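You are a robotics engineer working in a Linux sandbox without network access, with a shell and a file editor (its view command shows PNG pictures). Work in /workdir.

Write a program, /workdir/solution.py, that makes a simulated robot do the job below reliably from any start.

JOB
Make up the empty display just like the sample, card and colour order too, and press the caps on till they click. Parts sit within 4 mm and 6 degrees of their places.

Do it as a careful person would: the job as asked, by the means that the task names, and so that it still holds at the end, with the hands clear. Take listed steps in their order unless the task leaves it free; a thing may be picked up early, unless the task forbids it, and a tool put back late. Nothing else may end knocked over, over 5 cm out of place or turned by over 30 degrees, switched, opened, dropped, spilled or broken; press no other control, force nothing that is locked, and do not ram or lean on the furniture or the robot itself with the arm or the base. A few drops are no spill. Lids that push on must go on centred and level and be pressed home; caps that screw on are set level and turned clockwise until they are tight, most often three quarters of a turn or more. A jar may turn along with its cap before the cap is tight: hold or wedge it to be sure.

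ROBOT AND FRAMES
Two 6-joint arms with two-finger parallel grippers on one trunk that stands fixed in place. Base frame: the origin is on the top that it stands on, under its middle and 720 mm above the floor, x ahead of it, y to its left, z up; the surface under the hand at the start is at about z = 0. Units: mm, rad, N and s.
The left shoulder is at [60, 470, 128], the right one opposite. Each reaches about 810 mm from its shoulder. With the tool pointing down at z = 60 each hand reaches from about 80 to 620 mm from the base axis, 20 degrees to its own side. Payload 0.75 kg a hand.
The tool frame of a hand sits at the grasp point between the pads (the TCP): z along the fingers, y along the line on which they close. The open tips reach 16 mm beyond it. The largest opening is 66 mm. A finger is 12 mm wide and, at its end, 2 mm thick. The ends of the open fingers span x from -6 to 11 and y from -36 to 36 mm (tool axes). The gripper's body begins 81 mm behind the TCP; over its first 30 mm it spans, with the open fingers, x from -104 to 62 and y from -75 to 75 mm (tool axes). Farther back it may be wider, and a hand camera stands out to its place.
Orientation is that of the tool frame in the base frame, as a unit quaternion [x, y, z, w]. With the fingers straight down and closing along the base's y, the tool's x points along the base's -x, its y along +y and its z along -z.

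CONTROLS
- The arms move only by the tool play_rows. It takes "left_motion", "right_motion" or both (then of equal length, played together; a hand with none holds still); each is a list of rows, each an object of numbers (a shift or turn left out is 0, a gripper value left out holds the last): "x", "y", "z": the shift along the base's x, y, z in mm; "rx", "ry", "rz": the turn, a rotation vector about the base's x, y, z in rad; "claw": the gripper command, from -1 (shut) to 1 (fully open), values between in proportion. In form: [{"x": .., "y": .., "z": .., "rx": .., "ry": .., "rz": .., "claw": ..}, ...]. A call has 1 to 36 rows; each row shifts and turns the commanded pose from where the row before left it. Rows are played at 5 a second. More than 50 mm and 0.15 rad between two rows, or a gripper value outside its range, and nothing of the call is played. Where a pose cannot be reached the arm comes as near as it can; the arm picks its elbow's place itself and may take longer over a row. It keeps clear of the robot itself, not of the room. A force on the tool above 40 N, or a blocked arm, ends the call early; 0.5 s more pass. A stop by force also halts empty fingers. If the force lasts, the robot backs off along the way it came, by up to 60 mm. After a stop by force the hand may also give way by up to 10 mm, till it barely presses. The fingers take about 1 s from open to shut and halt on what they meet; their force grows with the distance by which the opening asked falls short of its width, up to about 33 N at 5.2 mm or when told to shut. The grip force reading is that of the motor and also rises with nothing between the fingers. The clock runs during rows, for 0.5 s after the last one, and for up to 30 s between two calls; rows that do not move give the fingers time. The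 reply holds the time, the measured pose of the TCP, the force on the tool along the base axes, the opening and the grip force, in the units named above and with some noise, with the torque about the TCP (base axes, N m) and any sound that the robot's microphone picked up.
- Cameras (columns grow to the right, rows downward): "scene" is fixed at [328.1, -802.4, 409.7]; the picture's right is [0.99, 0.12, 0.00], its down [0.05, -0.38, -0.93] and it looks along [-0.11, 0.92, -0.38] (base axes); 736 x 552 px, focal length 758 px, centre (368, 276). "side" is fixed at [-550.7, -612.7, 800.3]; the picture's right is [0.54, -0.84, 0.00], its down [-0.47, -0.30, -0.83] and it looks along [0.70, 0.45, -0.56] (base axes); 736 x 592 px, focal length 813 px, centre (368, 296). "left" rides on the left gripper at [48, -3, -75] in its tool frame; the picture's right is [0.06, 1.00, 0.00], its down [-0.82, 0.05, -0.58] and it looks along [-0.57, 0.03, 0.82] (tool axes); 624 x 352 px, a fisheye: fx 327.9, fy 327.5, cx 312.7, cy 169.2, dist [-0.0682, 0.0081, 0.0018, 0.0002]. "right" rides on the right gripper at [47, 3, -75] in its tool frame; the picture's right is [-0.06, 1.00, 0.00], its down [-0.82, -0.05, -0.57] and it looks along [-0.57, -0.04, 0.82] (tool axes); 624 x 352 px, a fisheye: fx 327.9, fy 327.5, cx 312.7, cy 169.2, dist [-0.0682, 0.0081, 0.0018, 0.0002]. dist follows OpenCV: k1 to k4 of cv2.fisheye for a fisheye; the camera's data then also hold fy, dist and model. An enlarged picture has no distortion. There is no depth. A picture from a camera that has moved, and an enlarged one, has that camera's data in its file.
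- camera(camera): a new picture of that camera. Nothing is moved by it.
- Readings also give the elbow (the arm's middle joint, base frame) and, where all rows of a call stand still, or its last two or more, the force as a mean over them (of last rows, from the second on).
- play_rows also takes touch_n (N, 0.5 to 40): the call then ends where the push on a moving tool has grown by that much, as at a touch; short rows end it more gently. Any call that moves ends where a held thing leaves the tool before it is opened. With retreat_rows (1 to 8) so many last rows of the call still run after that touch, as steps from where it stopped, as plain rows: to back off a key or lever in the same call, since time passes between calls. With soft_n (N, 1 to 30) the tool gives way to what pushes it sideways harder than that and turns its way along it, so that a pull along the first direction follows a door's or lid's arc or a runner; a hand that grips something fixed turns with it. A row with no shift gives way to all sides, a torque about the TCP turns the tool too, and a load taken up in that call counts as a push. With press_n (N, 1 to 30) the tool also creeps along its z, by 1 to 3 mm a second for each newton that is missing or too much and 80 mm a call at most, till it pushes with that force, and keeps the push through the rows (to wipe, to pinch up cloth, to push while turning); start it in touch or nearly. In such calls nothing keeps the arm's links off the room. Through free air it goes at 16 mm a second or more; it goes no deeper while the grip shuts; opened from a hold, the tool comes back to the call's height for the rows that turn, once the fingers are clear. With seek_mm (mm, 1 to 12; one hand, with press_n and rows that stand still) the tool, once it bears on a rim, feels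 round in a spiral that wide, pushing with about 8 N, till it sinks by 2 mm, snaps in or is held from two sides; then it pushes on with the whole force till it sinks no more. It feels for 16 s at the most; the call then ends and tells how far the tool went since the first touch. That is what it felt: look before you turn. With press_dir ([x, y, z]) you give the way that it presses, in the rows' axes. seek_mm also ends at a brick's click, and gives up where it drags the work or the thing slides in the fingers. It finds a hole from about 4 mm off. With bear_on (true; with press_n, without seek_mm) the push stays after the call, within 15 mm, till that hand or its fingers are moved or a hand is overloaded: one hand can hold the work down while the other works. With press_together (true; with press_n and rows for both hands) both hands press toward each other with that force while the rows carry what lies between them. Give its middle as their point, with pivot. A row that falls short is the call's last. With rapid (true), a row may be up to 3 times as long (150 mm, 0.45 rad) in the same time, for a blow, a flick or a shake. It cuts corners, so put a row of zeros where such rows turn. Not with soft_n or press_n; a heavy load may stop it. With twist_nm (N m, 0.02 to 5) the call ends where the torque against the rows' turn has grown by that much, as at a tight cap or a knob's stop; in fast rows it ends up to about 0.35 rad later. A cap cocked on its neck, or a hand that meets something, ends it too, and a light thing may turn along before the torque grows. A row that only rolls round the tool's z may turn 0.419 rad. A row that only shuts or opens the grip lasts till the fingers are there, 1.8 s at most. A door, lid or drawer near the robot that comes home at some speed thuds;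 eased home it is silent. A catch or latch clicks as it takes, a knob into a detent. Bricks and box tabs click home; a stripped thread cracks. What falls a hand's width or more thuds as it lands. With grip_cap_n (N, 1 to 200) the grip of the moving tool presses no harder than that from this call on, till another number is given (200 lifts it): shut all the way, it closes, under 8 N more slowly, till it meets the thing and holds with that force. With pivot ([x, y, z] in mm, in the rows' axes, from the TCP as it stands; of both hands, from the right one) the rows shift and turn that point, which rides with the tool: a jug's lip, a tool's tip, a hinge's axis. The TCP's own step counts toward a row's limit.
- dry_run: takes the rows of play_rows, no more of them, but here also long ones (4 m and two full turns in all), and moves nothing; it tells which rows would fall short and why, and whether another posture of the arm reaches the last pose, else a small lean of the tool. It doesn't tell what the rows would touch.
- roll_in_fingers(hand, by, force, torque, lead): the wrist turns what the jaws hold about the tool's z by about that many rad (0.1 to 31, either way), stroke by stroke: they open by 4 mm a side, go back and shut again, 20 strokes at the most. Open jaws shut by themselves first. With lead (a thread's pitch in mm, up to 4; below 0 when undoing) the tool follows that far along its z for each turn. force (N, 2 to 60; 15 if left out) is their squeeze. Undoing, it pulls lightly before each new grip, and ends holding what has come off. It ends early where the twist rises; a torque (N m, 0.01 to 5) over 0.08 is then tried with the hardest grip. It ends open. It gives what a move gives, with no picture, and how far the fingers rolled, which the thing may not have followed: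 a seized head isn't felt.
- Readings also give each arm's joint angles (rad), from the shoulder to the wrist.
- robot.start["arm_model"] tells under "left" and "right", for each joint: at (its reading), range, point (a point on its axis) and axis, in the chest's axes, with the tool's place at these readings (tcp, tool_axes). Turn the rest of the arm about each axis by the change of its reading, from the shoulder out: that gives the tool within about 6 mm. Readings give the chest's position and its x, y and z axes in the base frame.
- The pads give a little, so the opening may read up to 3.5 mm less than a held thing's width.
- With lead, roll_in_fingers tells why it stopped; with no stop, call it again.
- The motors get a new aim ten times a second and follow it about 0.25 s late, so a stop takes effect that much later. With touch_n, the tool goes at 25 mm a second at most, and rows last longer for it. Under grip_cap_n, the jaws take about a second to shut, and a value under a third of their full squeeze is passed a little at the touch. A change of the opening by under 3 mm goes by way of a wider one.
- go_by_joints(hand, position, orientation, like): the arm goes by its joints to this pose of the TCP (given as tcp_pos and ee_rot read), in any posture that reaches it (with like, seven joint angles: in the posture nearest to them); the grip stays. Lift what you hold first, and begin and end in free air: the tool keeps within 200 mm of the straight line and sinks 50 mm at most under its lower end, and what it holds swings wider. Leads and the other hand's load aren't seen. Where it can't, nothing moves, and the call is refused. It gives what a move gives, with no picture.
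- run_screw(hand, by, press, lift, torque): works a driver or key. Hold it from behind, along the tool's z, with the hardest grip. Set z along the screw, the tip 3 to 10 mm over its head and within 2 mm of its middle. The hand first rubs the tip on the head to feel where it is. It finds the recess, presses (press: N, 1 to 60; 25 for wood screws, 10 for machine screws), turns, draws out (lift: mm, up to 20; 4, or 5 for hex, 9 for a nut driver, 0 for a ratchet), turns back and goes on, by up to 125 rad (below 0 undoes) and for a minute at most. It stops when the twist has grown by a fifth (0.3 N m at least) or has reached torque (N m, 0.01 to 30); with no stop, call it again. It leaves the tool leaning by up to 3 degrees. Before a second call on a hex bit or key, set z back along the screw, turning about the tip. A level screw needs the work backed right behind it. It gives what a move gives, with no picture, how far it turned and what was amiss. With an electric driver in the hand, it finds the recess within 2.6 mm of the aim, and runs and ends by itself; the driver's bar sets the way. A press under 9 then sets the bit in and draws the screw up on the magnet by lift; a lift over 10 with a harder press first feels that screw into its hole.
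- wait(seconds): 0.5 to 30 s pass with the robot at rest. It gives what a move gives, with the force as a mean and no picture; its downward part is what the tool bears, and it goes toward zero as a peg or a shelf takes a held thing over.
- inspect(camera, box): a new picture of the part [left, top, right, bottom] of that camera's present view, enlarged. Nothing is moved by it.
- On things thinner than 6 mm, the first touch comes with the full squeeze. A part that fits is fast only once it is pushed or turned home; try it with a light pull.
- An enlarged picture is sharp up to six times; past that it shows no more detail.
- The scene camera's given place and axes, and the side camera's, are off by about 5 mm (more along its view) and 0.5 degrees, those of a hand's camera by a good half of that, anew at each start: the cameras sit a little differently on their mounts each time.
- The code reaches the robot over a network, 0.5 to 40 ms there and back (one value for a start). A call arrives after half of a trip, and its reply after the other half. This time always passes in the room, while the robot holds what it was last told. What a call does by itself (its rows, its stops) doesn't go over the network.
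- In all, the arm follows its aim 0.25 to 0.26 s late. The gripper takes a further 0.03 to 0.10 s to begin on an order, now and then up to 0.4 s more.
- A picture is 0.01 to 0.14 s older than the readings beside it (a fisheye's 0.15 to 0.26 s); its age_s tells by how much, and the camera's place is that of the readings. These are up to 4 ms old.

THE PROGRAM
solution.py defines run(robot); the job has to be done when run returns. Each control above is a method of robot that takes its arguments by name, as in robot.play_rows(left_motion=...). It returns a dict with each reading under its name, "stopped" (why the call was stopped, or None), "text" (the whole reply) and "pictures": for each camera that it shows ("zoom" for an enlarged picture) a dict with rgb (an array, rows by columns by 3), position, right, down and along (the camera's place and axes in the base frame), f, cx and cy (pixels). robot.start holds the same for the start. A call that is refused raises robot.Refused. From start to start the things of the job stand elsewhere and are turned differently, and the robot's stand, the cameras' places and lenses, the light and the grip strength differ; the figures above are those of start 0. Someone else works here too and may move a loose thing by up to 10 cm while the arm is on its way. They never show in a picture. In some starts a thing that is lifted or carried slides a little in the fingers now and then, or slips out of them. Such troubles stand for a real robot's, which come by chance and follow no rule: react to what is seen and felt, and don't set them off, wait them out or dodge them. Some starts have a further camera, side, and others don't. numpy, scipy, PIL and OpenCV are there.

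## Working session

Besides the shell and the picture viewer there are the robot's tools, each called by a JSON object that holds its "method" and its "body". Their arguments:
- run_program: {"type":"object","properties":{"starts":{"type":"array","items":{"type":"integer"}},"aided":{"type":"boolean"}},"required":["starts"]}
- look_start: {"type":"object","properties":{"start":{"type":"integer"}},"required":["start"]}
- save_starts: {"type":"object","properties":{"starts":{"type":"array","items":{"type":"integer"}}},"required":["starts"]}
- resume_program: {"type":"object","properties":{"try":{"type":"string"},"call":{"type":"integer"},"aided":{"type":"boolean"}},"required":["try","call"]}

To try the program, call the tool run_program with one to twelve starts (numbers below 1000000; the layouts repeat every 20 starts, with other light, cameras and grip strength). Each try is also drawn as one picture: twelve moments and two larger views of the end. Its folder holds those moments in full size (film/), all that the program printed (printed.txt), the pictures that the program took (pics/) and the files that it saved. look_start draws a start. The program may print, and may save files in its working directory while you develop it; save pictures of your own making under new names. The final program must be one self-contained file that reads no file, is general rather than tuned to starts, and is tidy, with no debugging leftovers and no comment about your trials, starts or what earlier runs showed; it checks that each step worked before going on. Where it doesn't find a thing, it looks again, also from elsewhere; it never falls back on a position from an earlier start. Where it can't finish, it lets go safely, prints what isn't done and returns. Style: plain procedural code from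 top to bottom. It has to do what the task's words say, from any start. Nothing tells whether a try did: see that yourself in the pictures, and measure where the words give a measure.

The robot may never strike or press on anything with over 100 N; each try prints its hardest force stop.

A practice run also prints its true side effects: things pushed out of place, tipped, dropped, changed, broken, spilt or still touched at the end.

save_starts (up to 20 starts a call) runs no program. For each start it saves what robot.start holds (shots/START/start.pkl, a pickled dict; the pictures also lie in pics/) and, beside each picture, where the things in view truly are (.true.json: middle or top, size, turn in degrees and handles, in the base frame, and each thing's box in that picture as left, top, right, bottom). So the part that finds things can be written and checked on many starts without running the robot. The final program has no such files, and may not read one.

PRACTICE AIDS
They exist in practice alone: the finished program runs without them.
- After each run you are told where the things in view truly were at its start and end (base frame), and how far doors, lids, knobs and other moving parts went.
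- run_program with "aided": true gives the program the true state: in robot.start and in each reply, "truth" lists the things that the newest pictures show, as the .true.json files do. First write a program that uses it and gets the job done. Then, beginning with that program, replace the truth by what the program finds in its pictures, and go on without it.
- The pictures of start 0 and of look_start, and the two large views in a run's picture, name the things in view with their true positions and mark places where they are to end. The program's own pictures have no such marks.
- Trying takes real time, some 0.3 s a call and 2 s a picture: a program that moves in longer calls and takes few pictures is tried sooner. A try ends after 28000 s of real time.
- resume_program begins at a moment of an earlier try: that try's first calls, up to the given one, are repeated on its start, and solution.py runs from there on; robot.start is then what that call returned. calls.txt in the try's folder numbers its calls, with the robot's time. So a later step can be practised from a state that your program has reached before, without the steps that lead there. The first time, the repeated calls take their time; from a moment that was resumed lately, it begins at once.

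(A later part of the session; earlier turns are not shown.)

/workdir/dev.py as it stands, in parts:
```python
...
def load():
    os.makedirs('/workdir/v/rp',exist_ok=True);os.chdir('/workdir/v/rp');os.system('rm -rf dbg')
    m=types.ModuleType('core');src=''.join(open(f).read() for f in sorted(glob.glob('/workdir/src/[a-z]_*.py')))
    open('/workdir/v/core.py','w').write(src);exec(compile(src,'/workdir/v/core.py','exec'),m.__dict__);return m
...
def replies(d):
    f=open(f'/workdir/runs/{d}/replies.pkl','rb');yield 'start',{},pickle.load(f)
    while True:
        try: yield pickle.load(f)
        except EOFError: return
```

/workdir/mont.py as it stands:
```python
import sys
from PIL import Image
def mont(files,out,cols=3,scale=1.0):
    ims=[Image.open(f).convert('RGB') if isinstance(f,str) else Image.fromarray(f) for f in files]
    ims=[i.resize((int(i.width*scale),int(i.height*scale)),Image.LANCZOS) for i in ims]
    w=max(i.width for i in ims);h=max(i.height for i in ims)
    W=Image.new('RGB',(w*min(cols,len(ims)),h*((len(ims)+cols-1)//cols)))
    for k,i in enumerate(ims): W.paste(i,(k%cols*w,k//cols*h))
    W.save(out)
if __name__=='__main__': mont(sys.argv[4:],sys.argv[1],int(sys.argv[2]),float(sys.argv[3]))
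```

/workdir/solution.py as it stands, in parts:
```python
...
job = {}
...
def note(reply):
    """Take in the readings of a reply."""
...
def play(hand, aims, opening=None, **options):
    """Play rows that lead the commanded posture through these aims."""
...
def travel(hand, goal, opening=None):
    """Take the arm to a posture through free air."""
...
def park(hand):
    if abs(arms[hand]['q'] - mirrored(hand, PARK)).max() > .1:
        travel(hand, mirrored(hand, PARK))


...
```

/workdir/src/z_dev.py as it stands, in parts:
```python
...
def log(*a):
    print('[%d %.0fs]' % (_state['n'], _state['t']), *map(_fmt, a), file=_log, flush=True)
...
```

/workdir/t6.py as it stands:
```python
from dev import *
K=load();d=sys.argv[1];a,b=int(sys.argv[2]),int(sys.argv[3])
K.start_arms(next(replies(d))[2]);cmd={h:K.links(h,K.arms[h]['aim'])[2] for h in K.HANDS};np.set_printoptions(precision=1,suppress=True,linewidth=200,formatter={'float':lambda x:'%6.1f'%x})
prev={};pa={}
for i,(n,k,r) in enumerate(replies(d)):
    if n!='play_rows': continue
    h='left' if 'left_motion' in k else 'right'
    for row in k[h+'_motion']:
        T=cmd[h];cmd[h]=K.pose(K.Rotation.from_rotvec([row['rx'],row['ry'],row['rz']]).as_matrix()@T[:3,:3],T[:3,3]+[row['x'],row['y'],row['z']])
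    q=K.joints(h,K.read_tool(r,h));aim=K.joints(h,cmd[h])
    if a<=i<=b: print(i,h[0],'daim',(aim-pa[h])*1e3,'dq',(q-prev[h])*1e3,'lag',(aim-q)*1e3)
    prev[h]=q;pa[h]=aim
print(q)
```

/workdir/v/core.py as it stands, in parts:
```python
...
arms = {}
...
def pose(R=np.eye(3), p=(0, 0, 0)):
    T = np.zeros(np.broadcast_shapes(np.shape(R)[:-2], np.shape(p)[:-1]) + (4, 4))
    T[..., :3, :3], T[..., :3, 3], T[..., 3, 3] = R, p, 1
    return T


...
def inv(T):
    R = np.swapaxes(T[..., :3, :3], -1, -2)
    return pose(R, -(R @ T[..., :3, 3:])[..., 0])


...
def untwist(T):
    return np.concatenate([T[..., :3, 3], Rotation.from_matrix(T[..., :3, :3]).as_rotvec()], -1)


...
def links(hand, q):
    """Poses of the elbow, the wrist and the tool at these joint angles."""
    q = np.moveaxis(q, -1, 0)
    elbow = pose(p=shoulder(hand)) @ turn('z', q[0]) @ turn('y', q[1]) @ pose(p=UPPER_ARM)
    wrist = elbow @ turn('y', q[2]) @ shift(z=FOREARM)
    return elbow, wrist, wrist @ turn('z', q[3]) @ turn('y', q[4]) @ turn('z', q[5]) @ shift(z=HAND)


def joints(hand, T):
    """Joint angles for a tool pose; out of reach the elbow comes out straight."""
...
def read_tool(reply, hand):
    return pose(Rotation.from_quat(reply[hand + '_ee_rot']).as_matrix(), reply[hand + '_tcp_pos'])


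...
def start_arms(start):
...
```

View /workdir/start0/pics/000_scene.png

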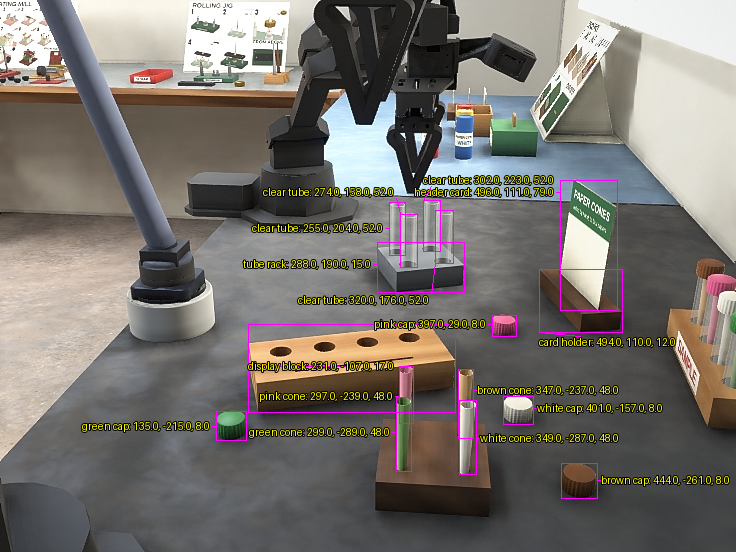

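```bash
cd /workdir && python3 t6.py 011_start0 40 110 | cut -c1-200; sed -n 1,80p runs/011_start0/log.txt | cut -c1-170
```

```text
41 l daim [  13.1   29.0   16.8   -9.0  -29.6   10.3] dq [   8.3   27.5    6.8   -2.8  -26.3   10.6] lag [ -10.4   28.4   11.4   16.9  -29.9  -13.8]
42 l daim [   9.7   31.8    4.5   -3.0  -32.0   -3.8] dq [  12.4   31.2    6.6   -3.1  -35.9    0.1] lag [ -13.1   29.0    9.4   17.0  -26.1  -17.7]
43 l daim [   6.0   32.2    0.2   -2.7  -23.8    5.5] dq [   3.1   34.0   -0.4   -4.1  -20.5    5.5] lag [ -10.1   27.2    9.9   18.4  -29.3  -17.7]
44 l daim [   2.9  -33.8    0.6    7.4   -3.2   -6.6] dq [   2.5   -0.5   -0.1    4.4   -1.6   -8.6] lag [  -9.7   -6.2   10.6   21.5  -31.0  -15.6]
46 l daim [   0.5   50.7   22.7   -7.7  -41.2    5.3] dq [   1.7   13.2   28.3   -1.9  -45.1    2.8] lag [ -11.0   31.4    5.0   15.7  -27.0  -13.1]
47 l daim [  -5.8    4.6  -15.6   -1.8    9.9    0.7] dq [   0.5    7.5   -6.2   -9.0    5.7    4.0] lag [ -17.3   28.5   -4.4   23.0  -22.7  -16.4]
48 l daim [  -1.8  -35.9    0.6   12.5   -6.5   -5.6] dq [  -0.7   -0.4   -5.9   13.5    1.1    0.4] lag [ -18.4   -7.0    2.1   21.9  -30.3  -22.4]
49 l daim [  -1.1   -2.5   16.1   -8.1   -2.8   -3.7] dq [  -1.5   -3.1    8.4   -4.3   -2.5   -3.3] lag [ -18.0   -6.4    9.8   18.2  -30.6  -22.8]
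50 l daim [   0.4    0.6  -10.2   -1.9   -0.3   -0.4] dq [   0.8   -1.4    1.1   -5.2   -2.0    2.1] lag [ -18.3   -4.4   -1.5   21.5  -28.8  -25.4]
51 l daim [  -0.3   36.3   -3.0    6.4    8.7   -2.5] dq [  -3.8    3.8   -1.8    5.6    1.2   -8.1] lag [ -14.8   28.1   -2.6   22.3  -21.3  -19.8]
52 l daim [   0.0    0.0    0.0    0.0    0.0    0.0] dq [  -0.8    0.3   -0.4   -0.1    0.4    0.3] lag [ -14.0   27.7   -2.2   22.4  -21.7  -20.1]
53 l daim [   0.0    0.0    0.0    0.0    0.0    0.0] dq [   0.1    0.4   -0.6    0.0    0.2    0.1] lag [ -14.1   27.3   -1.6   22.4  -21.9  -20.2]
55 l daim [  -0.7  -46.4  -18.7   -0.2   32.3    7.4] dq [   0.5  -11.7  -16.1    0.3   32.2    1.1] lag [ -15.3   -7.4   -4.2   21.9  -21.8  -13.9]
56 l daim [  -0.5  -15.6  -20.4   -0.1   31.5    2.6] dq [   0.5   -9.4  -29.0   -0.5   37.6    8.8] lag [ -16.2  -13.5    4.4   22.3  -27.9  -20.2]
57 l daim [  -0.9  -18.2  -11.5   -0.0   26.1   -6.2] dq [  -1.2  -21.3   -9.4    1.3   23.2   -9.1] lag [ -15.9  -10.5    2.3   20.9  -25.0  -17.2]
58 l daim [  -0.0   -8.1  -23.4   -3.2   35.2    8.4] dq [  -3.6   -6.5  -26.1    1.0   35.2    4.4] lag [ -12.3  -12.1    5.0   16.7  -25.1  -13.2]
60 l daim [-258.4  443.7 -747.2  156.7 -306.4 2320.6] dq [-270.3  455.5 -808.4  176.6 -241.0 2312.2] lag [  -0.4  -23.9   66.2   -3.2  -90.4   -4.8]
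61 l daim [   0.0    0.0    0.0    0.0    0.0    0.0] dq [  -0.1    0.5   -1.2   -0.0    0.7    0.1] lag [  -0.4  -24.4   67.5   -3.2  -91.2   -4.9]
63 l daim [  11.4  -50.2   75.5  -14.8  -65.7   -4.8] dq [   7.8   -7.1   60.3  -11.2  -62.9   -0.7] lag [   3.3  -67.5   82.6   -6.8  -94.0   -9.0]
64 l daim [   2.6  -20.2   62.0  -11.3  -66.1    3.6] dq [   1.2  -29.4   79.7  -12.5  -70.1    1.0] lag [   4.8  -58.3   64.9   -5.6  -90.0   -6.4]
65 l daim [   1.5   49.8  -31.7    4.8   11.0   -3.9] dq [   0.6    2.0  -13.3    4.4   -0.7   -7.2] lag [   5.7  -10.4   46.6   -5.2  -78.4   -3.2]
66 l daim [   0.9    7.2   -4.4   -5.0    4.7    7.7] dq [   0.5   11.2  -12.2   -3.5    7.7    3.3] lag [   6.1  -14.4   54.4   -6.8  -81.4    1.2]
67 l daim [   0.4  -49.6   24.9    0.3  -11.2    2.6] dq [   0.2   -5.1   15.8    0.8   -9.5    4.7] lag [   6.3  -58.9   63.6   -7.3  -83.1   -0.9]
69 l daim [  -5.7   48.9   20.8    7.6  -24.3  -15.7] dq [  -0.5    2.4   26.7    7.0  -22.9  -15.1] lag [   1.1  -12.5   57.6   -6.8  -84.5   -1.5]
70 l daim [  -0.7    1.6  -17.4   -3.0   -1.3    4.8] dq [  -1.3    2.3   -7.3   -2.0   -1.2    2.0] lag [   1.7  -13.1   47.6   -7.8  -84.6    1.3]
71 l daim [   5.1  -46.6   11.9    2.6   -0.1    1.0] dq [   1.5    0.3   -2.9   -1.0    2.2    4.1] lag [   5.4  -60.1   62.3   -4.2  -86.9   -1.7]
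72 l daim [  -4.8   -0.9    4.3    1.7   -2.3   -5.6] dq [  -1.8   -0.4   -1.7    3.3    3.0   -2.0] lag [   2.4  -60.6   68.4   -5.8  -92.2   -5.3]
73 l daim [   4.2   46.5    6.0   -3.5   -5.3   -1.0] dq [   3.8    0.1   21.9   -3.9  -21.7   -1.3] lag [   2.8  -14.3   52.5   -5.4  -75.8   -5.0]
74 l daim [  -4.1  -47.0  -22.5    4.1   20.0    0.3] dq [  -0.2   -3.3  -18.6    2.2   19.8    0.6] lag [  -1.1  -58.0   48.6   -3.6  -75.5   -5.3]
76 l daim [  -1.4   49.6   10.0   -5.0   -9.7    0.5] dq [  -1.5    5.7    2.8   -4.0   -7.6   -0.1] lag [  -1.0  -14.1   55.8   -4.6  -77.5   -4.6]
77 l daim [   0.1  -45.6    2.5    2.6   -0.3    3.2] dq [  -0.1    0.6   -3.5   -0.2    6.7    5.3] lag [  -0.7  -60.3   61.8   -1.8  -84.5   -6.6]
78 l daim [   0.0   -1.9    6.0    1.0   -7.0   -6.4] dq [  -0.9   -9.7   15.0    2.7  -13.2   -5.2] lag [   0.2  -52.6   52.7   -3.6  -78.4   -7.8]
79 l daim [   3.1   48.0  -15.4   -3.6    8.2    2.4] dq [  -0.7    3.8   -1.8   -2.6   -2.3   -0.5] lag [   4.0   -8.4   39.1   -4.6  -67.9   -4.8]
80 l daim [   1.9    4.0   -7.2    2.6    8.5    1.2] dq [   0.0    8.4  -18.2    2.2   17.2    2.0] lag [   5.9  -12.8   50.1   -4.3  -76.6   -5.7]
81 l daim [   1.9  -47.5   22.4   -3.3  -10.6   -2.9] dq [   3.8   -2.2    7.2   -2.3   -0.8   -3.2] lag [   4.0  -58.1   65.4   -5.3  -86.4   -5.4]
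82 l daim [  -6.3    0.3   19.5    4.2  -25.7   -1.9] dq [  -1.5   -7.4   30.6    3.4  -31.5   -2.3] lag [  -0.8  -50.3   54.3   -4.5  -80.6   -5.0]
83 l daim [   4.4   47.6   14.9   -0.2  -17.5   -4.2] dq [  -0.1    9.0    6.6   -2.1   -8.8    0.2] lag [   3.8  -11.7   62.7   -2.6  -89.3   -9.4]
84 l daim [  -0.0    4.6   18.8    4.1  -22.8   -5.6] dq [   0.2    2.7   23.7    1.0  -27.6   -5.0] lag [   3.6   -9.9   57.8    0.5  -84.5  -10.0]
85 l daim [  -0.0    5.3   17.7    2.4  -22.4   -5.6] dq [   0.2    0.8   25.9    3.0  -29.0   -5.7] lag [   3.3   -5.3   49.6   -0.1  -77.9   -9.9]
87 l daim [   0.0    0.0    0.0    0.0    0.0    0.0] dq [   0.5    2.5   -0.3    5.3    0.6   -7.8] lag [   2.9   -7.8   49.9   -5.4  -78.6   -2.1]
88 l daim [   1.2  -60.1  -31.9   -4.4   41.6    9.2] dq [  -0.2  -14.7  -26.5   -2.1   38.4    1.5] lag [   4.2  -53.2   44.5   -7.7  -75.4    5.6]
89 l daim [   0.2   -2.5  -44.2   -6.4   47.3   19.7] dq [   0.3   -1.1  -54.2   -8.2   54.1   25.3] lag [   4.1  -54.7   54.5   -5.9  -82.1    0.0]
90 l daim [   0.0   -6.0  -32.1   -1.9   38.9    5.1] dq [  -0.2   -1.9  -34.0   -3.3   38.0    9.2] lag [   4.2  -58.8   56.3   -4.6  -81.1   -4.0]
92 l daim [1382.0 -1091.1  711.4 -180.1  609.9 -2329.0] dq [1423.2 -1126.8  717.6 -214.8  560.3 -2299.9] lag [ -36.9  -23.1   50.2   30.2  -31.5  -33.1]
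93 r daim [ 833.7  712.0 -105.6  -30.4 -321.2  338.5] dq [ 840.3  702.7  -77.2  -35.4 -330.4  348.9] lag [   5.1   21.4  -35.7   -5.8    9.0   -0.4]
95 r daim [  -7.9   28.7   24.6   -0.6  -39.2  -12.1] dq [  -4.1   35.3    1.7    2.5  -36.7  -15.2] lag [   1.3   14.8  -12.8   -9.0    6.5    2.6]
96 r daim [  -3.6   24.0   24.5   -3.7  -40.5    4.9] dq [  -5.4   22.3   23.1   -0.7  -41.0    1.2] lag [   3.1   16.6  -11.4  -12.0    7.0    6.2]
98 r daim [   6.9   18.6   26.6   -3.1  -40.9    1.8] dq [   7.2   20.0   27.2   -9.2  -40.4    5.7] lag [   2.8   15.1  -12.0   -5.8    6.5    2.4]
99 r daim [   0.0    0.0    0.0    0.0    0.0    0.0] dq [   1.4    3.9    3.6   -0.7   -4.9    1.7] lag [   1.4   11.2  -15.6   -5.1   11.4    0.7]
100 r daim [   0.0    0.0    0.0    0.0    0.0    0.0] dq [  -0.4    1.2   -1.5    0.7    2.1   -0.6] lag [   1.8   10.0  -14.1   -5.8    9.3    1.3]
102 r daim [   1.0  -39.1  -34.6   -0.1   33.2    1.9] dq [   2.2   -8.0  -24.7   -0.5   31.0   -0.5] lag [   0.6  -21.1  -24.1   -5.4   11.5    3.7]
103 r daim [  -3.4  -15.5  -12.0   -0.1   29.1    2.1] dq [  -1.5  -16.3  -11.7    0.8   29.6    0.3] lag [  -1.3  -20.4  -24.4   -6.4   11.0    5.4]
104 r daim [  -0.7   -9.6  -20.4   -0.7   29.9    2.5] dq [  -3.0  -13.0  -15.8    0.3   24.4    3.0] lag [   1.0  -17.0  -29.0   -7.3   16.6    5.0]
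105 r daim [   4.0   -6.0  -25.7   -1.0   36.2    0.3] dq [   1.5   -1.2  -33.5   -0.1   43.8    0.5] lag [   3.5  -21.8  -21.2   -8.3    9.0    4.8]
107 r daim [ 329.3   50.1 -343.0   86.7  -14.2 2308.8] dq [ 341.4   27.4 -359.7   59.4   12.9 2322.1] lag [  -8.6    0.9   -4.5   19.0  -18.1   -8.5]
109 r daim [  -5.6    0.6   57.6    8.1  -48.5   -9.8] dq [  -2.6    2.8   41.0    5.8  -46.8   -2.1] lag [ -11.6   -1.3   12.1   21.3  -19.8  -16.2]
110 r daim [  -4.1    0.4   42.8   10.7  -49.1  -11.8] dq [  -4.5    0.3   45.4    9.9  -51.1   -6.6] lag [ -11.3   -1.2    9.5   22.0  -17.9  -21.4]
[  -1.3    0.6    1.1    0.2    1.1    2.4]
[4 9s] mount left 0.78 [ 2.13 -1.06  0.58 -0.    0.   -0.  ]
[22 43s] mount right 1.00 [-1.52  0.06 -0.04 -0.   -0.    0.  ]
[38 75s] calibrated (0 1 0 1 1 1 1 1 1 0 1 1 0 1) 11 10
[38 75s] find sample (0.65 1031)
[38 75s] find cone rack (0.82 373)
[38 75s] find holder (0.89 307)
[38 75s] find tube rack (0.83 748)
[38 75s] calibrated (1 1 1 1 1 1 1 1 1 1 1 1 1 1) 56 56
[38 75s] find sample False
[38 75s] find cone rack False
[38 75s] find holder False
[38 75s] find tube rack False
[38 75s] calibrated (1 1 1 1 1 1 1 1 1 1 1 1 1 1) 56 56
[38 75s] find sample False
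[38 75s] find cone rack False
[38 75s] find holder False
[38 75s] find tube rack False
[38 75s] calibrated (1 1 1 1 1 1 1 1 1 1 1 1 1 1) 56 56
[38 75s] print card (0.10 0.42)
[38 75s] print sample (0.43 0.10)
[38 75s] cones ((0.42 0.32 -0.28) (-0.12 0.30 0.47) (0.38 0.51 0.06) (0.64 0.11 0.03)) (brown pink white green)
[38 75s] find brown (0.91 142)
[38 75s] find pink (0.93 149)
[38 75s] find white (0.89 147)
[38 75s] find green (0.86 148)
[38 75s] things {'block': [233.4, -105.2, 0.0], 'sample': [627.5, -53.9, 0.0], 'cone rack': [326.9, -259.9, 0.0], 'holder': [493.9, 114.8, 0.0], 'tube rack': [287.6, 192.
[38 75s] PLAN tube 1 0.07 left 20.00
[40 102s]   fit tube rack 0.96 326 [ 0.25 -0.03 -1.47 -0.2   0.01 -0.1 ]
[40 102s]   fit tube 1 0.81 173 [ 0.04 -0.21 -0.03  0.14  0.31 -0.  ]
[44 108s] settle left 1 [ 0.31  0.38 -0.15] [ 0.24 -0.15  0.2 ]
[45 108s]   fit tube 1 0.93 208 [-0.26  0.06  0.4   0.08  0.07  0.  ]
[51 117s] settle left 4 [-0.72 -0.15 -0.84] [ 0.23 -0.12  0.04]
[53 120s] gripped tube 1 20.10 22.30
[54 120s]   fit tube 1 0.88 194 [-0.94  0.15 -0.07 -0.04 -0.29 -0.05]
[58 126s] lifted 20.10
[59 126s]   fit tube 1 0.71 294 [ 0.17 -0.1  -0.13 -0.03 -0.19 -0.04]
[62 135s]   fit block 0.97 192 [ 0.2  -0.11 -0.01 -0.   -0.01 -0.1 ]
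[62 135s]   fit tube 1 0.86 292 [-0.29  0.16  0.06  0.16  0.17  0.03]
[62 135s] at 35 [-2.5  -0.2  64.83 -0.62  2.05  1.09]
[67 142s] settle left 3 [-0.16  0.42 -1.79] [ 0.07 -0.04 -0.2 ]
[68 142s]   fit block 1.00 204 [ 0.1   0.02  0.06 -0.01 -0.    0.03]
[68 142s]   fit tube 1 0.86 292 [ 0.22 -0.19 -0.   -0.13 -0.13 -0.02]
[68 142s] at 14 [ 1.23  1.17 41.33  0.05 -0.15 -0.2 ]
[74 150s] settle left 4 [1.49 0.52 2.29] [-0.11 -0.04  0.18]
[75 150s]   fit block 0.99 201 [-0.1   0.27  0.18 -0.01  0.    0.02]
[75 150s]   fit tube 1 0.86 292 [-0.24  0.16  0.02  0.1   0.15  0.03]
[75 150s] at 4 [-0.43  2.61 35.36  0.32  0.02  0.3 ]
[81 158s] settle left 4 [ 0.5   1.57 -0.42] [0.28 0.18 0.34]
[82 160s] in 4 [-0.9  -0.65 25.91  0.14 -0.04 -0.03] (4.00 -11.30 1.80) 20.10
[83 161s] in 10 [-0.53 -1.51 18.77 -0.27  0.08 -0.15] (-0.70 0.40 2.80) 20.10
[84 163s] in 18 [-0.28 -1.74 10.36 -0.23 -0.03 -0.21] (0.30 0.20 3.20) 20.10
[85 164s] in 26 [-0.59 -1.95  2.47 -0.09 -0.1  -0.28] (0.30 -1.60 2.70) 20.10
[87 166s] released [-1.97 -1.32  1.31 -0.05  0.08  0.12]
[91 170s]   fit block 1.00 220 [-0.04 -0.25  0.42 -0.02 -0.   -0.04]
[91 170s]   fit tube 1 0.96 182 [ 0.28 -0.39  1.82 -0.09 -0.11  0.  ]
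[91 170s] PLAN brown cone 0.01 right 10.00
[94 181s]   fit cone rack 1.00 104 [ 0.46 -0.45 -0.01 -0.03 -0.02 -0.13]
[94 181s]   fit brown cone 0.88 104 [-0.07 -0.05  0.01 -0.31  0.08  0.  ]
[96 184s] settle right 0 [0.52 0.3  0.99] [ 0.27 -0.06 -0.06]
[97 184s]   fit brown cone 0.85 124 [-0.25  0.23 -0.01 -0.05  0.01  0.  ]
[98 186s] settle right 0 [-0.5   0.02 -0.71] [-0.38 -0.11  0.16]
[100 190s] gripped brown cone 9.80 14.50
[101 190s]   fit brown cone 0.80 40 [ 0.45 -0.11  0.22 -0.18  0.    0.02]
[105 196s] lifted 9.80
[106 196s]   fit brown cone 0.90 86 [-0.13 -0.11  0.28 -0.07  0.04  0.  ]
[108 202s]   fit block 1.00 263 [-0.04  0.51 -0.51  0.21 -0.   -0.06]
[108 202s]   fit tube 1 0.87 110 [ 0.04  0.05 -0.02 -0.1   0.14  0.  ]
[108 202s]   fit brown cone 0.81 86 [-0.18 -0.29 -0.01 -0.26  0.15  0.02]
[108 202s] at 35 [  4.52   1.25 131.41   0.65  -0.67   0.13]
[110 205s] settle right 0 [ 0.16 -0.36 -0.74] [-0.05  0.03 -0.33]
[111 205s]   fit block 0.98 215 [ 0.    0.39 -0.08  0.12 -0.   -0.02]
[111 205s]   fit tube 1 0.86 109 [ 0.06  0.04 -0.01 -0.05 -0.02 -0.  ]
[111 205s]   fit brown cone 0.76 84 [ 0.59  0.5  -0.11  0.34 -0.35 -0.02]
[111 205s] at 14 [  1.12   1.74 105.04   0.34  -0.34  -0.24]
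[112 207s] settle right 0 [-0.13  0.03  0.17] [-0.03  0.    0.35]
[113 207s]   fit block 0.99 213 [ 0.06 -0.02 -0.12  0.06 -0.01  0.1 ]
[113 207s]   fit tube 1 0.79 105 [ 0.08  0.03 -0.01 -0.03 -0.02 -0.  ]
[113 207s]   fit brown cone 0.77 84 [ 0.11  0.1  -0.37  0.03 -0.   -0.  ]
[113 207s] at 4 [ 0.77  1.28 95.57  0.12  0.01  0.29]
[119 215s] settle right 4 [0.36 0.2  1.58] [0.07 0.07 0.  ]
```

```bash
cd /workdir && cat lib0.py | head -120; python3 - <<'E'
import sys;sys.path.insert(0,'/workdir')
from dev import *
for i,(n,k,r) in enumerate(replies('011_start0')):
    if i==0: print(r['arm_model']); print(r.keys())
    if i==60: print(n,k,r['text']);break
E
```

```text
import sys; sys.path.insert(0,'/workdir')
import numpy as np, pickle, time
from kin import *
S={}
LOG=[]
def init(robot):
    S['robot']=robot; take(robot.start); S['cmd']={h:S['pose'][h] for h in SH}
def take(r):
    if 'left_tcp_pos' in r:
        S['r']=r; S['pose']={h:(np.array(r[h+'_tcp_pos']),Rot.from_quat(r[h+'_ee_rot']).as_matrix()) for h in SH}
    return r
def qm(h): return ik(h,*S['pose'][h])
def qc(h): return ik(h,*S['cmd'][h])
def play(h,poses,claw=None,**k):
    for i in range(0,len(poses),36):
        rows=[]
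        for p,R in poses[i:i+36]:
            d=p-S['cmd'][h][0];r=Rot.from_matrix(R@S['cmd'][h][1].T).as_rotvec()
            row=dict(zip(('x','y','z','rx','ry','rz'),map(float,[*d,*r])))
            if claw is not None: row['claw']=claw
            rows.append(row);S['cmd'][h]=(p,R)
        r=take(S['robot'].play_rows(**{h+'_motion':rows},**k))
        LOG.append(dict(h=h,qc=qc(h),qm=qm(h),r={a:b for a,b in r.items() if a not in('pictures','truth')}))
        if r['stopped']: print('stopped',r['stopped']);break
    return r
def jmove(h,q,step=35,still=0,**k):
    q0=qc(h);t=np.linspace(0,1,200)[:,None];p,R,_,_=fk(h,q0+t*(q-q0))
    d=np.maximum(np.linalg.norm(np.diff(p,axis=0),axis=1)/step,Rot.from_matrix(R[1:]@R[:-1].transpose(0,2,1)).magnitude()/(step*.0035))
    s=np.r_[0,np.cumsum(d+1e-9)];n=int(np.ceil(s[-1]));tt=np.interp(np.arange(1,n+1)/n*s[-1],s,t[:,0])
    p,R,_,_=fk(h,q0+tt[:,None]*(q-q0));P=list(zip(p,R))
    return play(h,P+P[-1:]*still,**k)
def lmove(h,p,step=20,still=0,**k):
    p0,R=S['cmd'][h];n=max(1,int(np.ceil(np.linalg.norm(p-p0)/step)));P=[(p0+(p-p0)*(i+1)/n,R) for i in range(n)]
    return play(h,P+P[-1:]*still,**k)
def snap(cam,box=None,tag=''):
    r=S['robot'].camera(camera=cam) if box is None else S['robot'].inspect(camera=cam,box=box)
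    p=list(r['pictures'].values())[0]
    S.setdefault('pics',[]).append(dict(p,cam=cam,tag=tag,pose=S['pose'],cmd=dict(S['cmd']),opening={h:S['r'][h+'_opening'] for h in SH},joints={h:S['r'][h+'_joint angles'] for h in SH}))
    return p
def dump():
    pickle.dump(dict(log=LOG,pics=S.get('pics',[]),truth=S['robot'].start.get('truth')),open('log.pkl','wb'))
def radial(h,p): return np.arctan2(p[1]-SH[h][1],p[0]-SH[h][0])
{'left': {'at': [1.12015, 0.90443, 0.0, 0.18151, 0.00122, 2.09858, 1.11911], 'range': [[-3.05433, 3.05433], [-1.81514, 1.22173], [0.0, 0.0], [0.03491, 3.10669], [-3.05433, 3.05433], [-1.8326, 2.19911], [-3.05433, 3.05433]], 'point': [[60.0, 470.0, -48.0], [60.0, 470.0, 0.0], [60.0, 470.0, 0.0], [178.7, 224.6, 138.7], [255.8, 65.3, 231.9], [294.4, -14.3, 278.5], [292.3, -10.3, 173.8]], 'axis': [[0.0, 0.0, -1.0], [0.9002, 0.4356, 0.0], [0.0, 0.0, 0.0], [0.9002, 0.4356, 0.0], [-0.3854, 0.7964, -0.4661], [0.9004, 0.4351, -0.001], [0.0196, -0.0382, 0.9991]], 'slides': [False, False, False, False, False, False, False], 'tcp': [290.5, -6.7, 78.9], 'tool_axes': [[-0.9998, 0.0005, 0.0188], [0.0012, 0.9993, 0.0382], [-0.0188, 0.0382, -0.9991]]}, 'right': {'at': [0.62675, -0.22602, 0.0, 1.47323, -0.00122, 1.90311, 0.62413], 'range': [[-3.05433, 3.05433], [-1.81514, 1.22173], [0.0, 0.0], [0.03491, 3.10669], [-3.05433, 3.05433], [-1.8326, 2.19911], [-3.05433, 3.05433]], 'point': [[60.0, -470.0, -48.0], [60.0, -470.0, 0.0], [60.0, -470.0, 0.0], [52.5, -475.4, 305.7], [206.1, -364.2, 369.3], [282.9, -308.6, 401.1], [282.2, -309.2, 296.4]], 'axis': [[0.0, 0.0, 1.0], [-0.5865, 0.81, 0.0], [0.0, 0.0, 0.0], [-0.5865, 0.81, 0.0], [0.7679, 0.556, 0.318], [-0.5862, 0.8102, -0.0011], [-0.0065, -0.006, -1.0]], 'slides': [False, False, False, False, False, False, False], 'tcp':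 [281.7, -309.8, 201.4], 'tool_axes': [[-1.0, -0.0013, 0.0057], [-0.0013, 1.0, -0.006], [-0.0057, -0.006, -1.0]]}}
dict_keys(['stopped', 'text', 'time', 'left_tcp_pos', 'left_ee_rot', 'left_ft_force', 'left_ft_torque', 'left_opening', 'left_grip_force', 'left_joint angles', 'left_elbow', 'right_tcp_pos', 'right_ee_rot', 'right_ft_force', 'right_ft_torque', 'right_opening', 'right_grip_force', 'right_joint angles', 'right_elbow', 'chest position', 'chest axes', 'pictures', 'arm_model'])
play_rows {'left_motion': [{'x': -3.51890627335672, 'y': 5.5951027909228515, 'z': 11.908930330659757, 'rx': 0.002049647383816828, 'ry': 0.0006050024480689672, 'rz': 0.0018093255611487155}, {'x': -7.6404993202434355, 'y': 12.027968202060407, 'z': 23.212846952672123, 'rx': 0.004033967281521375, 'ry': 0.0013043542916476429, 'rz': 0.0036814746210993166}, {'x': -8.422409159119127, 'y': 13.107153428264326, 'z': 22.341682327194775, 'rx': 0.003944303571489763, 'ry': 0.001434272971560918, 'rz': 0.0037581024607404186}, {'x': -9.176222090973425, 'y': 14.138236765088976, 'z': 21.396121185201963, 'rx': 0.0038518566948258608, 'ry': 0.0015688581829665761, 'rz': 0.0038258080981841158}, {'x': -9.899579899932917, 'y': 15.118193441670257, 'z': 20.37954175095163, 'rx': 0.0037568977046192756, 'ry': 0.0017076938826589335, 'rz': 0.0038842468854205186}, {'x': 2.668436683297614, 'y': -6.0866965493931104, 'z': 1.9962283237431677, 'rx': -0.020516362999363033, 'ry': 0.005320491038668857, 'rz': -0.0709998791752126}, {'x': 5.256517073485782, 'y': -10.79168911191178, 'z': -1.8548299888270776, 'rx': -0.024404477182355198, 'ry': 0.005229381524278028, 'rz': -0.0873067379472244}, {'x': 5.070581464310351, 'y': -10.88316949783632, 'z': -1.9462669830203652, 'rx': -0.023037642911196404, 'ry': 0.0042587226951669305, 'rz': -0.08772985866102792},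 {'x': 4.879480387100244, 'y': -10.967322731933535, 'z': -2.036077563870464, 'rx': -0.021689838208253022, 'ry': 0.0032623049434227203, 'rz': -0.08811531899301298}, {'x': 4.683442723755604, 'y': -11.044057653458026, 'z': -2.124230404779752, 'rx': -0.020362096813901734, 'ry': 0.0022406728941488964, 'rz': -0.08846336181804314}, {'x': 4.482697882687688, 'y': -11.113288953071418, 'z': -2.2106950728246204, 'rx': -0.019055430048580745, 'ry': 0.0011943926722432212, 'rz': -0.08877423489524638}, {'x': 4.2774756973121555, 'y': -11.174937102118548, 'z': -2.2954419939544266, 'rx': -0.0177708269157878, 'ry': 0.00012405147623413312, 'rz': -0.08904819061372697}, {'x': 4.068006330036212, 'y': -11.228928285003832, 'z': -2.3784424198266834, 'rx': -0.01650925419735017, 'ry': -0.0009697428304300736, 'rz': -0.08928548576439929}, {'x': 3.8545201812952996, 'y': -11.27519433470917, 'z': -2.459668396242421, 'rx': -0.015271656540013443, 'ry': -0.002086362111593027, 'rz': -0.08948638133654914}, {'x': 3.637247803203337, 'y': -11.313672671467515, 'z': -2.539092733159748, 'rx': -0.014058956532451865, 'ry': -0.0032251583350324953, 'rz': -0.08965114233778276}, {'x': 3.4164166946664523, 'y': -11.344295513509394, 'z': -2.6166864676890498, 'rx': -0.012872043178186365, 'ry': -0.0043854592527476505, 'rz': -0.08977995275111735}, {'x': 3.1922526776259588, 'y': -11.366990361381966, 'z': -2.6924185680036885, 'rx': -0.011711779084672426, 'ry': -0.005566562342072105, 'rz': -0.08987292007317936}, {'x': 2.965010207669934, 'y': -11.381796344938223, 'z': -2.766284181939028, 'rx': -0.010579108291254049, 'ry': -0.006767803588181364, 'rz': -0.08993099457455556}, {'x': 2.734902741787721, 'y': -11.388618083225083, 'z': -2.8382464551474698, 'rx': -0.009474801572831728, 'ry': -0.007988440315829345, 'rz': -0.08995402376020316},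 {'x': 2.5021605064317214, 'y': -11.38742011158081, 'z': -2.9082815925156353, 'rx': -0.008399672590149586, 'ry': -0.00922772985770026, 'rz': -0.08994229082773825}, {'x': 2.2670134381105527, 'y': -11.378172259006021, 'z': -2.976366417379637, 'rx': -0.007354513134441093, 'ry': -0.010484911632244623, 'rz': -0.08989608238262314}, {'x': 2.0296911181424093, 'y': -11.36084960807689, 'z': -3.042478351601858, 'rx': -0.006340093119142316, 'ry': -0.011759207440320302, 'rz': -0.08981568838616566}, {'x': 1.7904227092801648, 'y': -11.335432457728906, 'z': -3.1065953969355746, 'rx': -0.005357160558293041, 'ry': -0.013049821753555882, 'rz': -0.0897014021182156}, {'x': 1.5494368939388323, 'y': -11.30190628884504, 'z': -3.168696117646334, 'rx': -0.004406441531370042, 'ry': -0.014355941995293851, 'rz': -0.08955352015370217}, {'x': 1.30696181376112, 'y': -11.260261732586713, 'z': -3.228759624360407, 'rx': -0.0034886401343522657, 'ry': -0.015676738814969338, 'rz': -0.0893723423522642}, {'x': 1.063225010282622, 'y': -11.210494541391679, 'z': -3.286765559107664, 'rx': -0.0026044384168432697, 'ry': -0.01701136635675863, 'rz': -0.08915817186020054}, {'x': 0.8184533664565379, 'y': -11.15260556257012, 'z': -3.3426940815296575, 'rx': -0.001754496305116328, 'ry': -0.01835896252333303, 'rz': -0.08891131512408687}, {'x': 0.5728730488209521, 'y': -11.086600714418626, 'z': -3.3965258562274414, 'rx': -0.0009394515109773878, 'ry': -0.019718649235537337, 'rz': -0.08863208191538859}, {'x': 0.3267094500943699, 'y': -11.012490964777285, 'z': -3.4482420412156785, 'rx': -0.00015991942637598317, 'ry': -0.02108953268881241, 'rz': -0.08832078536547919}, {'x': 0.08018713200169714, 'y': -10.930292311943138, 'z': -3.4978242774651562, 'rx': 0.0005835069963087835, 'ry': -0.022470703607161076, 'rz': -0.08797774201049101},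 {'x': -0.16647023186772003, 'y': -10.840025767864326, 'z': -3.5452546795035005, 'rx': 0.0012902573783170894, 'ry': -0.023861237495467782, 'rz': -0.08760327184548321}, {'x': -0.4130399133430842, 'y': -10.741717343523241, 'z': -3.5905158270535367, 'rx': 0.0019597840629210278, 'ry': -0.025260194890965097, 'rz': -0.08719769838742651}, {'x': -0.6593001872834066, 'y': -10.635398036428604, 'z': -3.6335907576888076, 'rx': 0.002591562278187884, 'ry': -0.026666621614643556, 'rz': -0.08676134874655908}, {'x': -0.9050303896733567, 'y': -10.521103820127522, 'z': -3.6744629604840497, 'rx': 0.0031850903140752266, 'ry': -0.028079549023399295, 'rz': -0.08629455370568224}, {'x': -0.5444383074014354, 'y': -5.215210456050158, 'z': -1.8518657908413445, 'rx': 0.0017987617748727908, 'ry': -0.014572905739743559, 'rz': -0.04296246901807564}, {'x': 0.0, 'y': 0.0, 'z': 0.0, 'rx': 0.0, 'ry': 0.0, 'rz': 0.0}]} time: 134.2
left_tcp_pos: [282.5, -65.9, 158.3]
left_ee_rot: [0.943, -0.288, 0.158, 0.048]
left_ft_force: [-3.0, 11.3, -2.0]
left_ft_torque: [0.17, 0.14, 0.04]
left_opening: 20.1
left_grip_force: 22.6
left_joint angles: [1.246, 0.644, 0.0, 0.876, -0.204, 1.358, -2.473]
left_elbow: [136.2, 253.0, 333.5]
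right_tcp_pos: [264.2, -499.6, 325.8]
right_ee_rot: [-0.004, 0.999, 0.007, 0.046]
right_ft_force: [-1.1, 0.7, -0.8]
right_ft_torque: [0.01, -0.01, -0.01]
right_opening: 65.9
right_grip_force: 0.0
right_joint angles: [-0.173, -0.501, 0.0, 1.714, 0.031, 1.841, -0.171]
right_elbow: [-29.1, -454.5, 419.8]
left joints allow a turn about the tool's z of: [0.524, -5.411]
chest position: [0.1, -0.1, 127.8]
chest axes: [[1.0, 0.0, 0.0], [0.0, 1.0, 0.0], [0.0, 0.0, 1.0]]
```

```bash
cd /workdir && cat > t7.py <<'E'
from dev import *
K=load();d=sys.argv[1];a,b=int(sys.argv[2]),int(sys.argv[3])
K.start_arms(next(replies(d))[2]);cmd={h:K.links(h,K.arms[h]['aim'])[2] for h in K.HANDS};np.set_printoptions(precision=1,suppress=True,linewidth=200,formatter={'float':lambda x:'%6.1f'%x})
for i,(n,k,r) in enumerate(replies(d)):
    if n!='play_rows': continue
    h='left' if 'left_motion' in k else 'right'
    for row in k[h+'_motion']:
        T=cmd[h];cmd[h]=K.pose(K.Rotation.from_rotvec([row['rx'],row['ry'],row['rz']]).as_matrix()@T[:3,:3],T[:3,3]+[row['x'],row['y'],row['z']])
    P=K.read_tool(r,h);q=K.joints(h,P);aim=K.joints(h,cmd[h])
    if a<=i<=b and len(k[h+'_motion'])>int(sys.argv[4]): print(i,h[0],'q',np.round(q,2).tolist(),'dp',cmd[h][:3,3]-P[:3,3],'dr',K.untwist(cmd[h]@K.inv(P))[3:]*1e3,'lag',(aim-q)*1e3)
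E
python3 t7.py 011_start0 0 330 8
```

```text
2 l q [0.18, -0.47, 1.64, -0.03, 1.89, 0.17] dp [  -3.4   -0.8  -10.7] dr [  25.7   -8.5    1.1] lag [ -26.1  -31.7   60.9   27.6  -42.0  -16.4]
3 l q [-0.44, -0.6, 1.97, -0.03, 0.94, 0.04] dp [  -3.3   -0.5   -5.8] dr [   7.0  -18.7   15.4] lag [ -35.8  -19.9   38.1   59.6  -32.1  -59.2]
5 l q [-1.37, -0.05, 1.42, 0.76, 1.62, 1.81] dp [  -0.0   -0.9   -7.5] dr [ -26.0  -23.5  -17.5] lag [  -7.0  -26.4   66.0   14.9  -59.5  -38.8]
11 l q [-1.16, 0.22, 0.96, -0.17, 1.5, -2.51] dp [  -1.4   -1.2   -6.8] dr [ -24.0   20.9   -9.1] lag [  10.3  -21.6   63.4  -35.6  -53.0   17.8]
14 l q [-0.14, -0.09, 1.39, -0.83, 1.91, -1.54] dp [  -6.6   -2.5   -3.6] dr [ -17.0   -4.7  -22.1] lag [  -5.5  -18.8   40.3   -9.9  -10.5   30.8]
16 l q [-0.06, -0.42, 1.82, -0.76, 1.34, -2.04] dp [  -2.8   -1.0   -6.6] dr [ -26.7  -19.2   -8.2] lag [  12.2  -19.8   53.9  -40.7  -27.6   51.3]
20 l q [0.2, -0.5, 1.71, -0.07, 1.87, 0.21] dp [   0.8   -1.1  -11.1] dr [  27.5    3.1   -1.8] lag [ -35.7  -11.0   45.6   31.4  -37.5  -21.7]
21 r q [0.45, -0.58, 1.95, 0.02, 0.94, -0.02] dp [  -2.2   -0.5    4.3] dr [   2.5  -13.8   -6.1] lag [  11.0  -11.5   -1.0  -18.8   -1.1   19.7]
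23 r q [1.35, -0.06, 1.43, -0.72, 1.61, -1.82] dp [   2.3    1.1    1.2] dr [  10.2  -22.5    7.0] lag [   2.4   -6.3   13.1  -18.2  -21.8    8.2]
29 r q [1.16, 0.22, 0.96, 0.17, 1.51, 2.49] dp [  -0.4    1.6    3.4] dr [  26.1    7.0    4.1] lag [  -5.7   -8.1    8.1   19.8  -20.3   -6.5]
32 r q [0.16, -0.09, 1.38, 0.8, 1.93, 1.55] dp [  -3.5   -0.8    5.1] dr [  21.0  -13.6   13.2] lag [  -8.0  -11.2    1.4   17.9    6.1  -16.5]
34 r q [0.04, -0.42, 1.82, 0.78, 1.35, 2.02] dp [  -2.5    0.6    3.6] dr [  17.9  -25.6   -1.9] lag [  -5.7  -20.0   17.1   21.4  -15.8  -17.7]
38 r q [-0.17, -0.51, 1.72, 0.03, 1.84, -0.17] dp [   3.1   -0.2   -0.4] dr [  -8.4    6.3   -2.0] lag [  11.7   12.1   -7.3  -10.9   -0.2    9.9]
39 l q [-0.99, 0.12, 1.73, 0.03, 1.6, 0.15] dp [   2.5   -4.5  -10.5] dr [  14.9  -21.1  -10.3] lag [ -15.2   26.9    1.4   23.0  -26.5  -13.5]
60 l q [-1.25, 0.64, 0.88, 0.2, 1.36, 2.47] dp [  -0.1   -5.1   -4.8] dr [ -46.0  -11.2  -14.2] lag [  -0.4  -23.9   66.2   -3.2  -90.4   -4.8]
92 l q [0.19, -0.51, 1.72, -0.03, 1.8, 0.18] dp [  -2.7   -2.4   -9.9] dr [  23.6    0.1    6.9] lag [ -36.9  -23.1   50.2   30.2  -31.5  -33.1]
93 r q [0.67, 0.19, 1.64, -0.01, 1.51, 0.18] dp [   5.9    5.7    1.4] dr [  -1.0   -7.6    6.9] lag [   5.1   21.4  -35.7   -5.8    9.0   -0.4]
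107 r q [1.01, 0.26, 1.25, 0.05, 1.53, 2.5] dp [   2.6    3.8    1.6] dr [  28.4    3.5   -0.1] lag [  -8.6    0.9   -4.5   19.0  -18.1   -8.5]
130 r q [0.5, 0.36, 1.6, -0.01, 1.17, -0.52] dp [   2.9   -0.1   -0.9] dr [ -15.6   -5.4    7.7] lag [   4.1   10.5  -13.3  -17.6    5.6    3.0]
145 r q [1.06, 0.38, 1.28, -0.06, 1.53, 2.55] dp [   2.3    2.7    1.2] dr [  26.4   -1.1    3.5] lag [  -6.6   -5.0    2.7   11.6  -21.8   -9.9]
177 r q [-0.18, -0.6, 1.8, 0.03, 1.71, -0.19] dp [  -3.2   -1.7   27.8] dr [ -11.6   -1.2    0.0] lag [  -0.3   26.1 -115.8  -10.6   86.6   -3.1]
178 l q [-1.02, 0.31, 1.49, 0.03, 1.67, 0.13] dp [   0.7   -4.6  -11.0] dr [  11.8  -22.5  -10.6] lag [ -16.3   22.2    4.4   22.1  -27.7  -12.9]
198 l q [-1.34, 0.69, 0.78, 0.24, 1.44, 2.26] dp [   0.5   -3.0   -5.3] dr [ -44.0  -10.5   -5.0] lag [  -0.0  -34.6   86.9    3.3  -95.8  -19.1]
228 l q [0.19, -0.52, 1.71, -0.03, 1.81, 0.18] dp [  -2.6   -2.7   -9.9] dr [  26.3   -0.6    8.6] lag [ -41.8  -24.1   51.0   33.8  -32.5  -38.3]
229 r q [0.77, 0.14, 1.79, -0.02, 1.45, 0.27] dp [   4.4    5.2   29.5] dr [  -4.2   -8.3    2.7] lag [   6.6   -9.7  -90.5   -7.5   97.2    3.9]
246 r q [1.08, 0.17, 1.39, 0.07, 1.57, 2.56] dp [   1.9    1.6   29.9] dr [  25.1    5.3   -1.4] lag [ -10.3    1.3 -100.5   17.2   80.0   -1.7]
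277 r q [-0.19, -0.6, 1.78, 0.03, 1.73, -0.19] dp [  -2.3   -1.2   27.8] dr [ -14.5   -7.0    2.2] lag [   5.3   25.8 -115.6  -13.2   80.2   -0.9]
278 l q [-1.02, 0.53, 1.4, 0.21, 0.95, 2.5] dp [   2.2   -5.0   -6.9] dr [ -41.4  -11.1  -13.1] lag [   4.8    2.3   27.8   -9.3  -74.1    7.4]
295 l q [-1.32, 0.64, 0.87, 0.19, 1.32, 2.42] dp [  -0.7   -3.9   -5.1] dr [ -47.6   -3.5  -11.5] lag [   1.4  -28.9   76.8   -7.6  -95.5   -5.1]
```

```bash
cd /workdir
mkdir -p exp && cat > exp/mk.py <<'E'
"exp/mk.py file -> solution.py = src (without y_run) + file + harness"
import glob,sys
parts=[f for f in sorted(glob.glob('/workdir/src/[a-x]_*.py'))]+[sys.argv[1],'/workdir/src/z_dev.py']
src=''.join(open(f).read() for f in parts);compile(src,'s','exec');open('/workdir/solution.py','w').write(src)
E
cat > exp/e1.py <<'E'
def run(robot):
    job.update(robot=robot, mounts={})
    start_arms(robot.start)
    park('right');park('left')
    h='left';q0=np.array([-1.25,.55,.9,.2,1.4,2.47])
    travel(h,q0)
    T=links(h,q0)[2]
    r=note(robot.go_by_joints(hand=h,position=T[:3,3].tolist(),orientation=Rotation.from_matrix(T[:3,:3]).as_quat().tolist()))
    log(r['text']);arms[h]['aim']=q0
    def go(d,still=1,tag=''):
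        a=q0+np.array(d)*1e-3
        r=play(h,[a]*(1+still));log(tag,'aim',np.array(d,float),'q',(arms[h]['q']-q0)*1e3,'lag',(a-arms[h]['q'])*1e3)
    go([0]*6)
    for k in range(5):
        go([20,-40,30,20,20,20],1,'A');go([0]*6,1,'A0')
    for k in range(3):
        go([-20,40,-30,-20,-20,-20],1,'A');go([0]*6,1,'A1')
    for k in range(4):
        go([0,-40,0,0,0,0],1,'C');go([0]*6,1,'C')
    for j,st in ((2,3),(4,2),(0,1),(1,4)):
        for v in [*range(1,11),*range(9,-1,-1)]:
            d=np.zeros(6);d[j]=v*st;go(d,1,'B%d'%j)
E
python3 exp/mk.py exp/e1.py
```

```text
(no output)
```

{"method": "run_program", "body": {"starts": [0]}}

```text
start 0: the program ran to its end; ended at 110 s after 109 calls; force stops 0; side effects: none; picture: runs/012_start0/film.png
truly, at the start (base frame, mm): display block middle [231.0, -107.0, 17.0], turned -160.0 degrees; header card middle [496.0, 111.0, 79.0], turned -75.0 degrees; clear tube middle [255.0, 204.0, 52.0], turned -68.0 degrees; brown cone middle [347.0, -237.0, 48.0], turned -88.0 degrees; clear tube middle [274.0, 158.0, 52.0], turned -68.0 degrees; pink cone middle [297.0, -239.0, 48.0], turned -88.0 degrees; clear tube middle [302.0, 223.0, 52.0], turned -68.0 degrees; white cone middle [349.0, -287.0, 48.0], turned -88.0 degrees; clear tube middle [320.0, 176.0, 52.0], turned -68.0 degrees; green cone middle [299.0, -289.0, 48.0], turned -88.0 degrees; brown cap middle [444.0, -261.0, 8.0], turned -12.0 degrees; pink cap middle [397.0, 29.0, 8.0], turned 20.0 degrees; white cap middle [401.0, -157.0, 8.0], turned 87.0 degrees; green cap middle [135.0, -215.0, 8.0], turned 154.0 degrees; tube rack middle [288.0, 190.0, 15.0], turned -68.0 degrees; card holder middle [494.0, 110.0, 12.0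], turned -75.0 degrees
truly, at the end (base frame, mm): display block middle [231.0, -107.0, 17.0], turned -160.0 degrees; header card middle [496.0, 111.0, 79.0], turned -75.0 degrees; clear tube middle [255.0, 204.0, 52.0], turned -68.0 degrees; brown cone middle [347.0, -237.0, 48.0], turned -88.0 degrees; clear tube middle [274.0, 158.0, 52.0], turned -68.0 degrees; pink cone middle [297.0, -239.0, 48.0], turned -88.0 degrees; clear tube middle [302.0, 223.0, 52.0], turned -68.0 degrees; white cone middle [349.0, -287.0, 48.0], turned -88.0 degrees; clear tube middle [320.0, 176.0, 52.0], turned -68.0 degrees; green cone middle [299.0, -289.0, 48.0], turned -88.0 degrees; brown cap middle [444.0, -261.0, 8.0], turned -12.0 degrees; pink cap middle [397.0, 29.0, 8.0], turned 20.0 degrees; white cap middle [401.0, -157.0, 8.0], turned 87.0 degrees; green cap middle [135.0, -215.0, 8.0], turned 154.0 degrees; cone rack middle [323.0, -263.0, 14.0], turned -88.0 degrees; tube rack middle [288.0, 190.0, 15.0], turned -68.0 degrees
```

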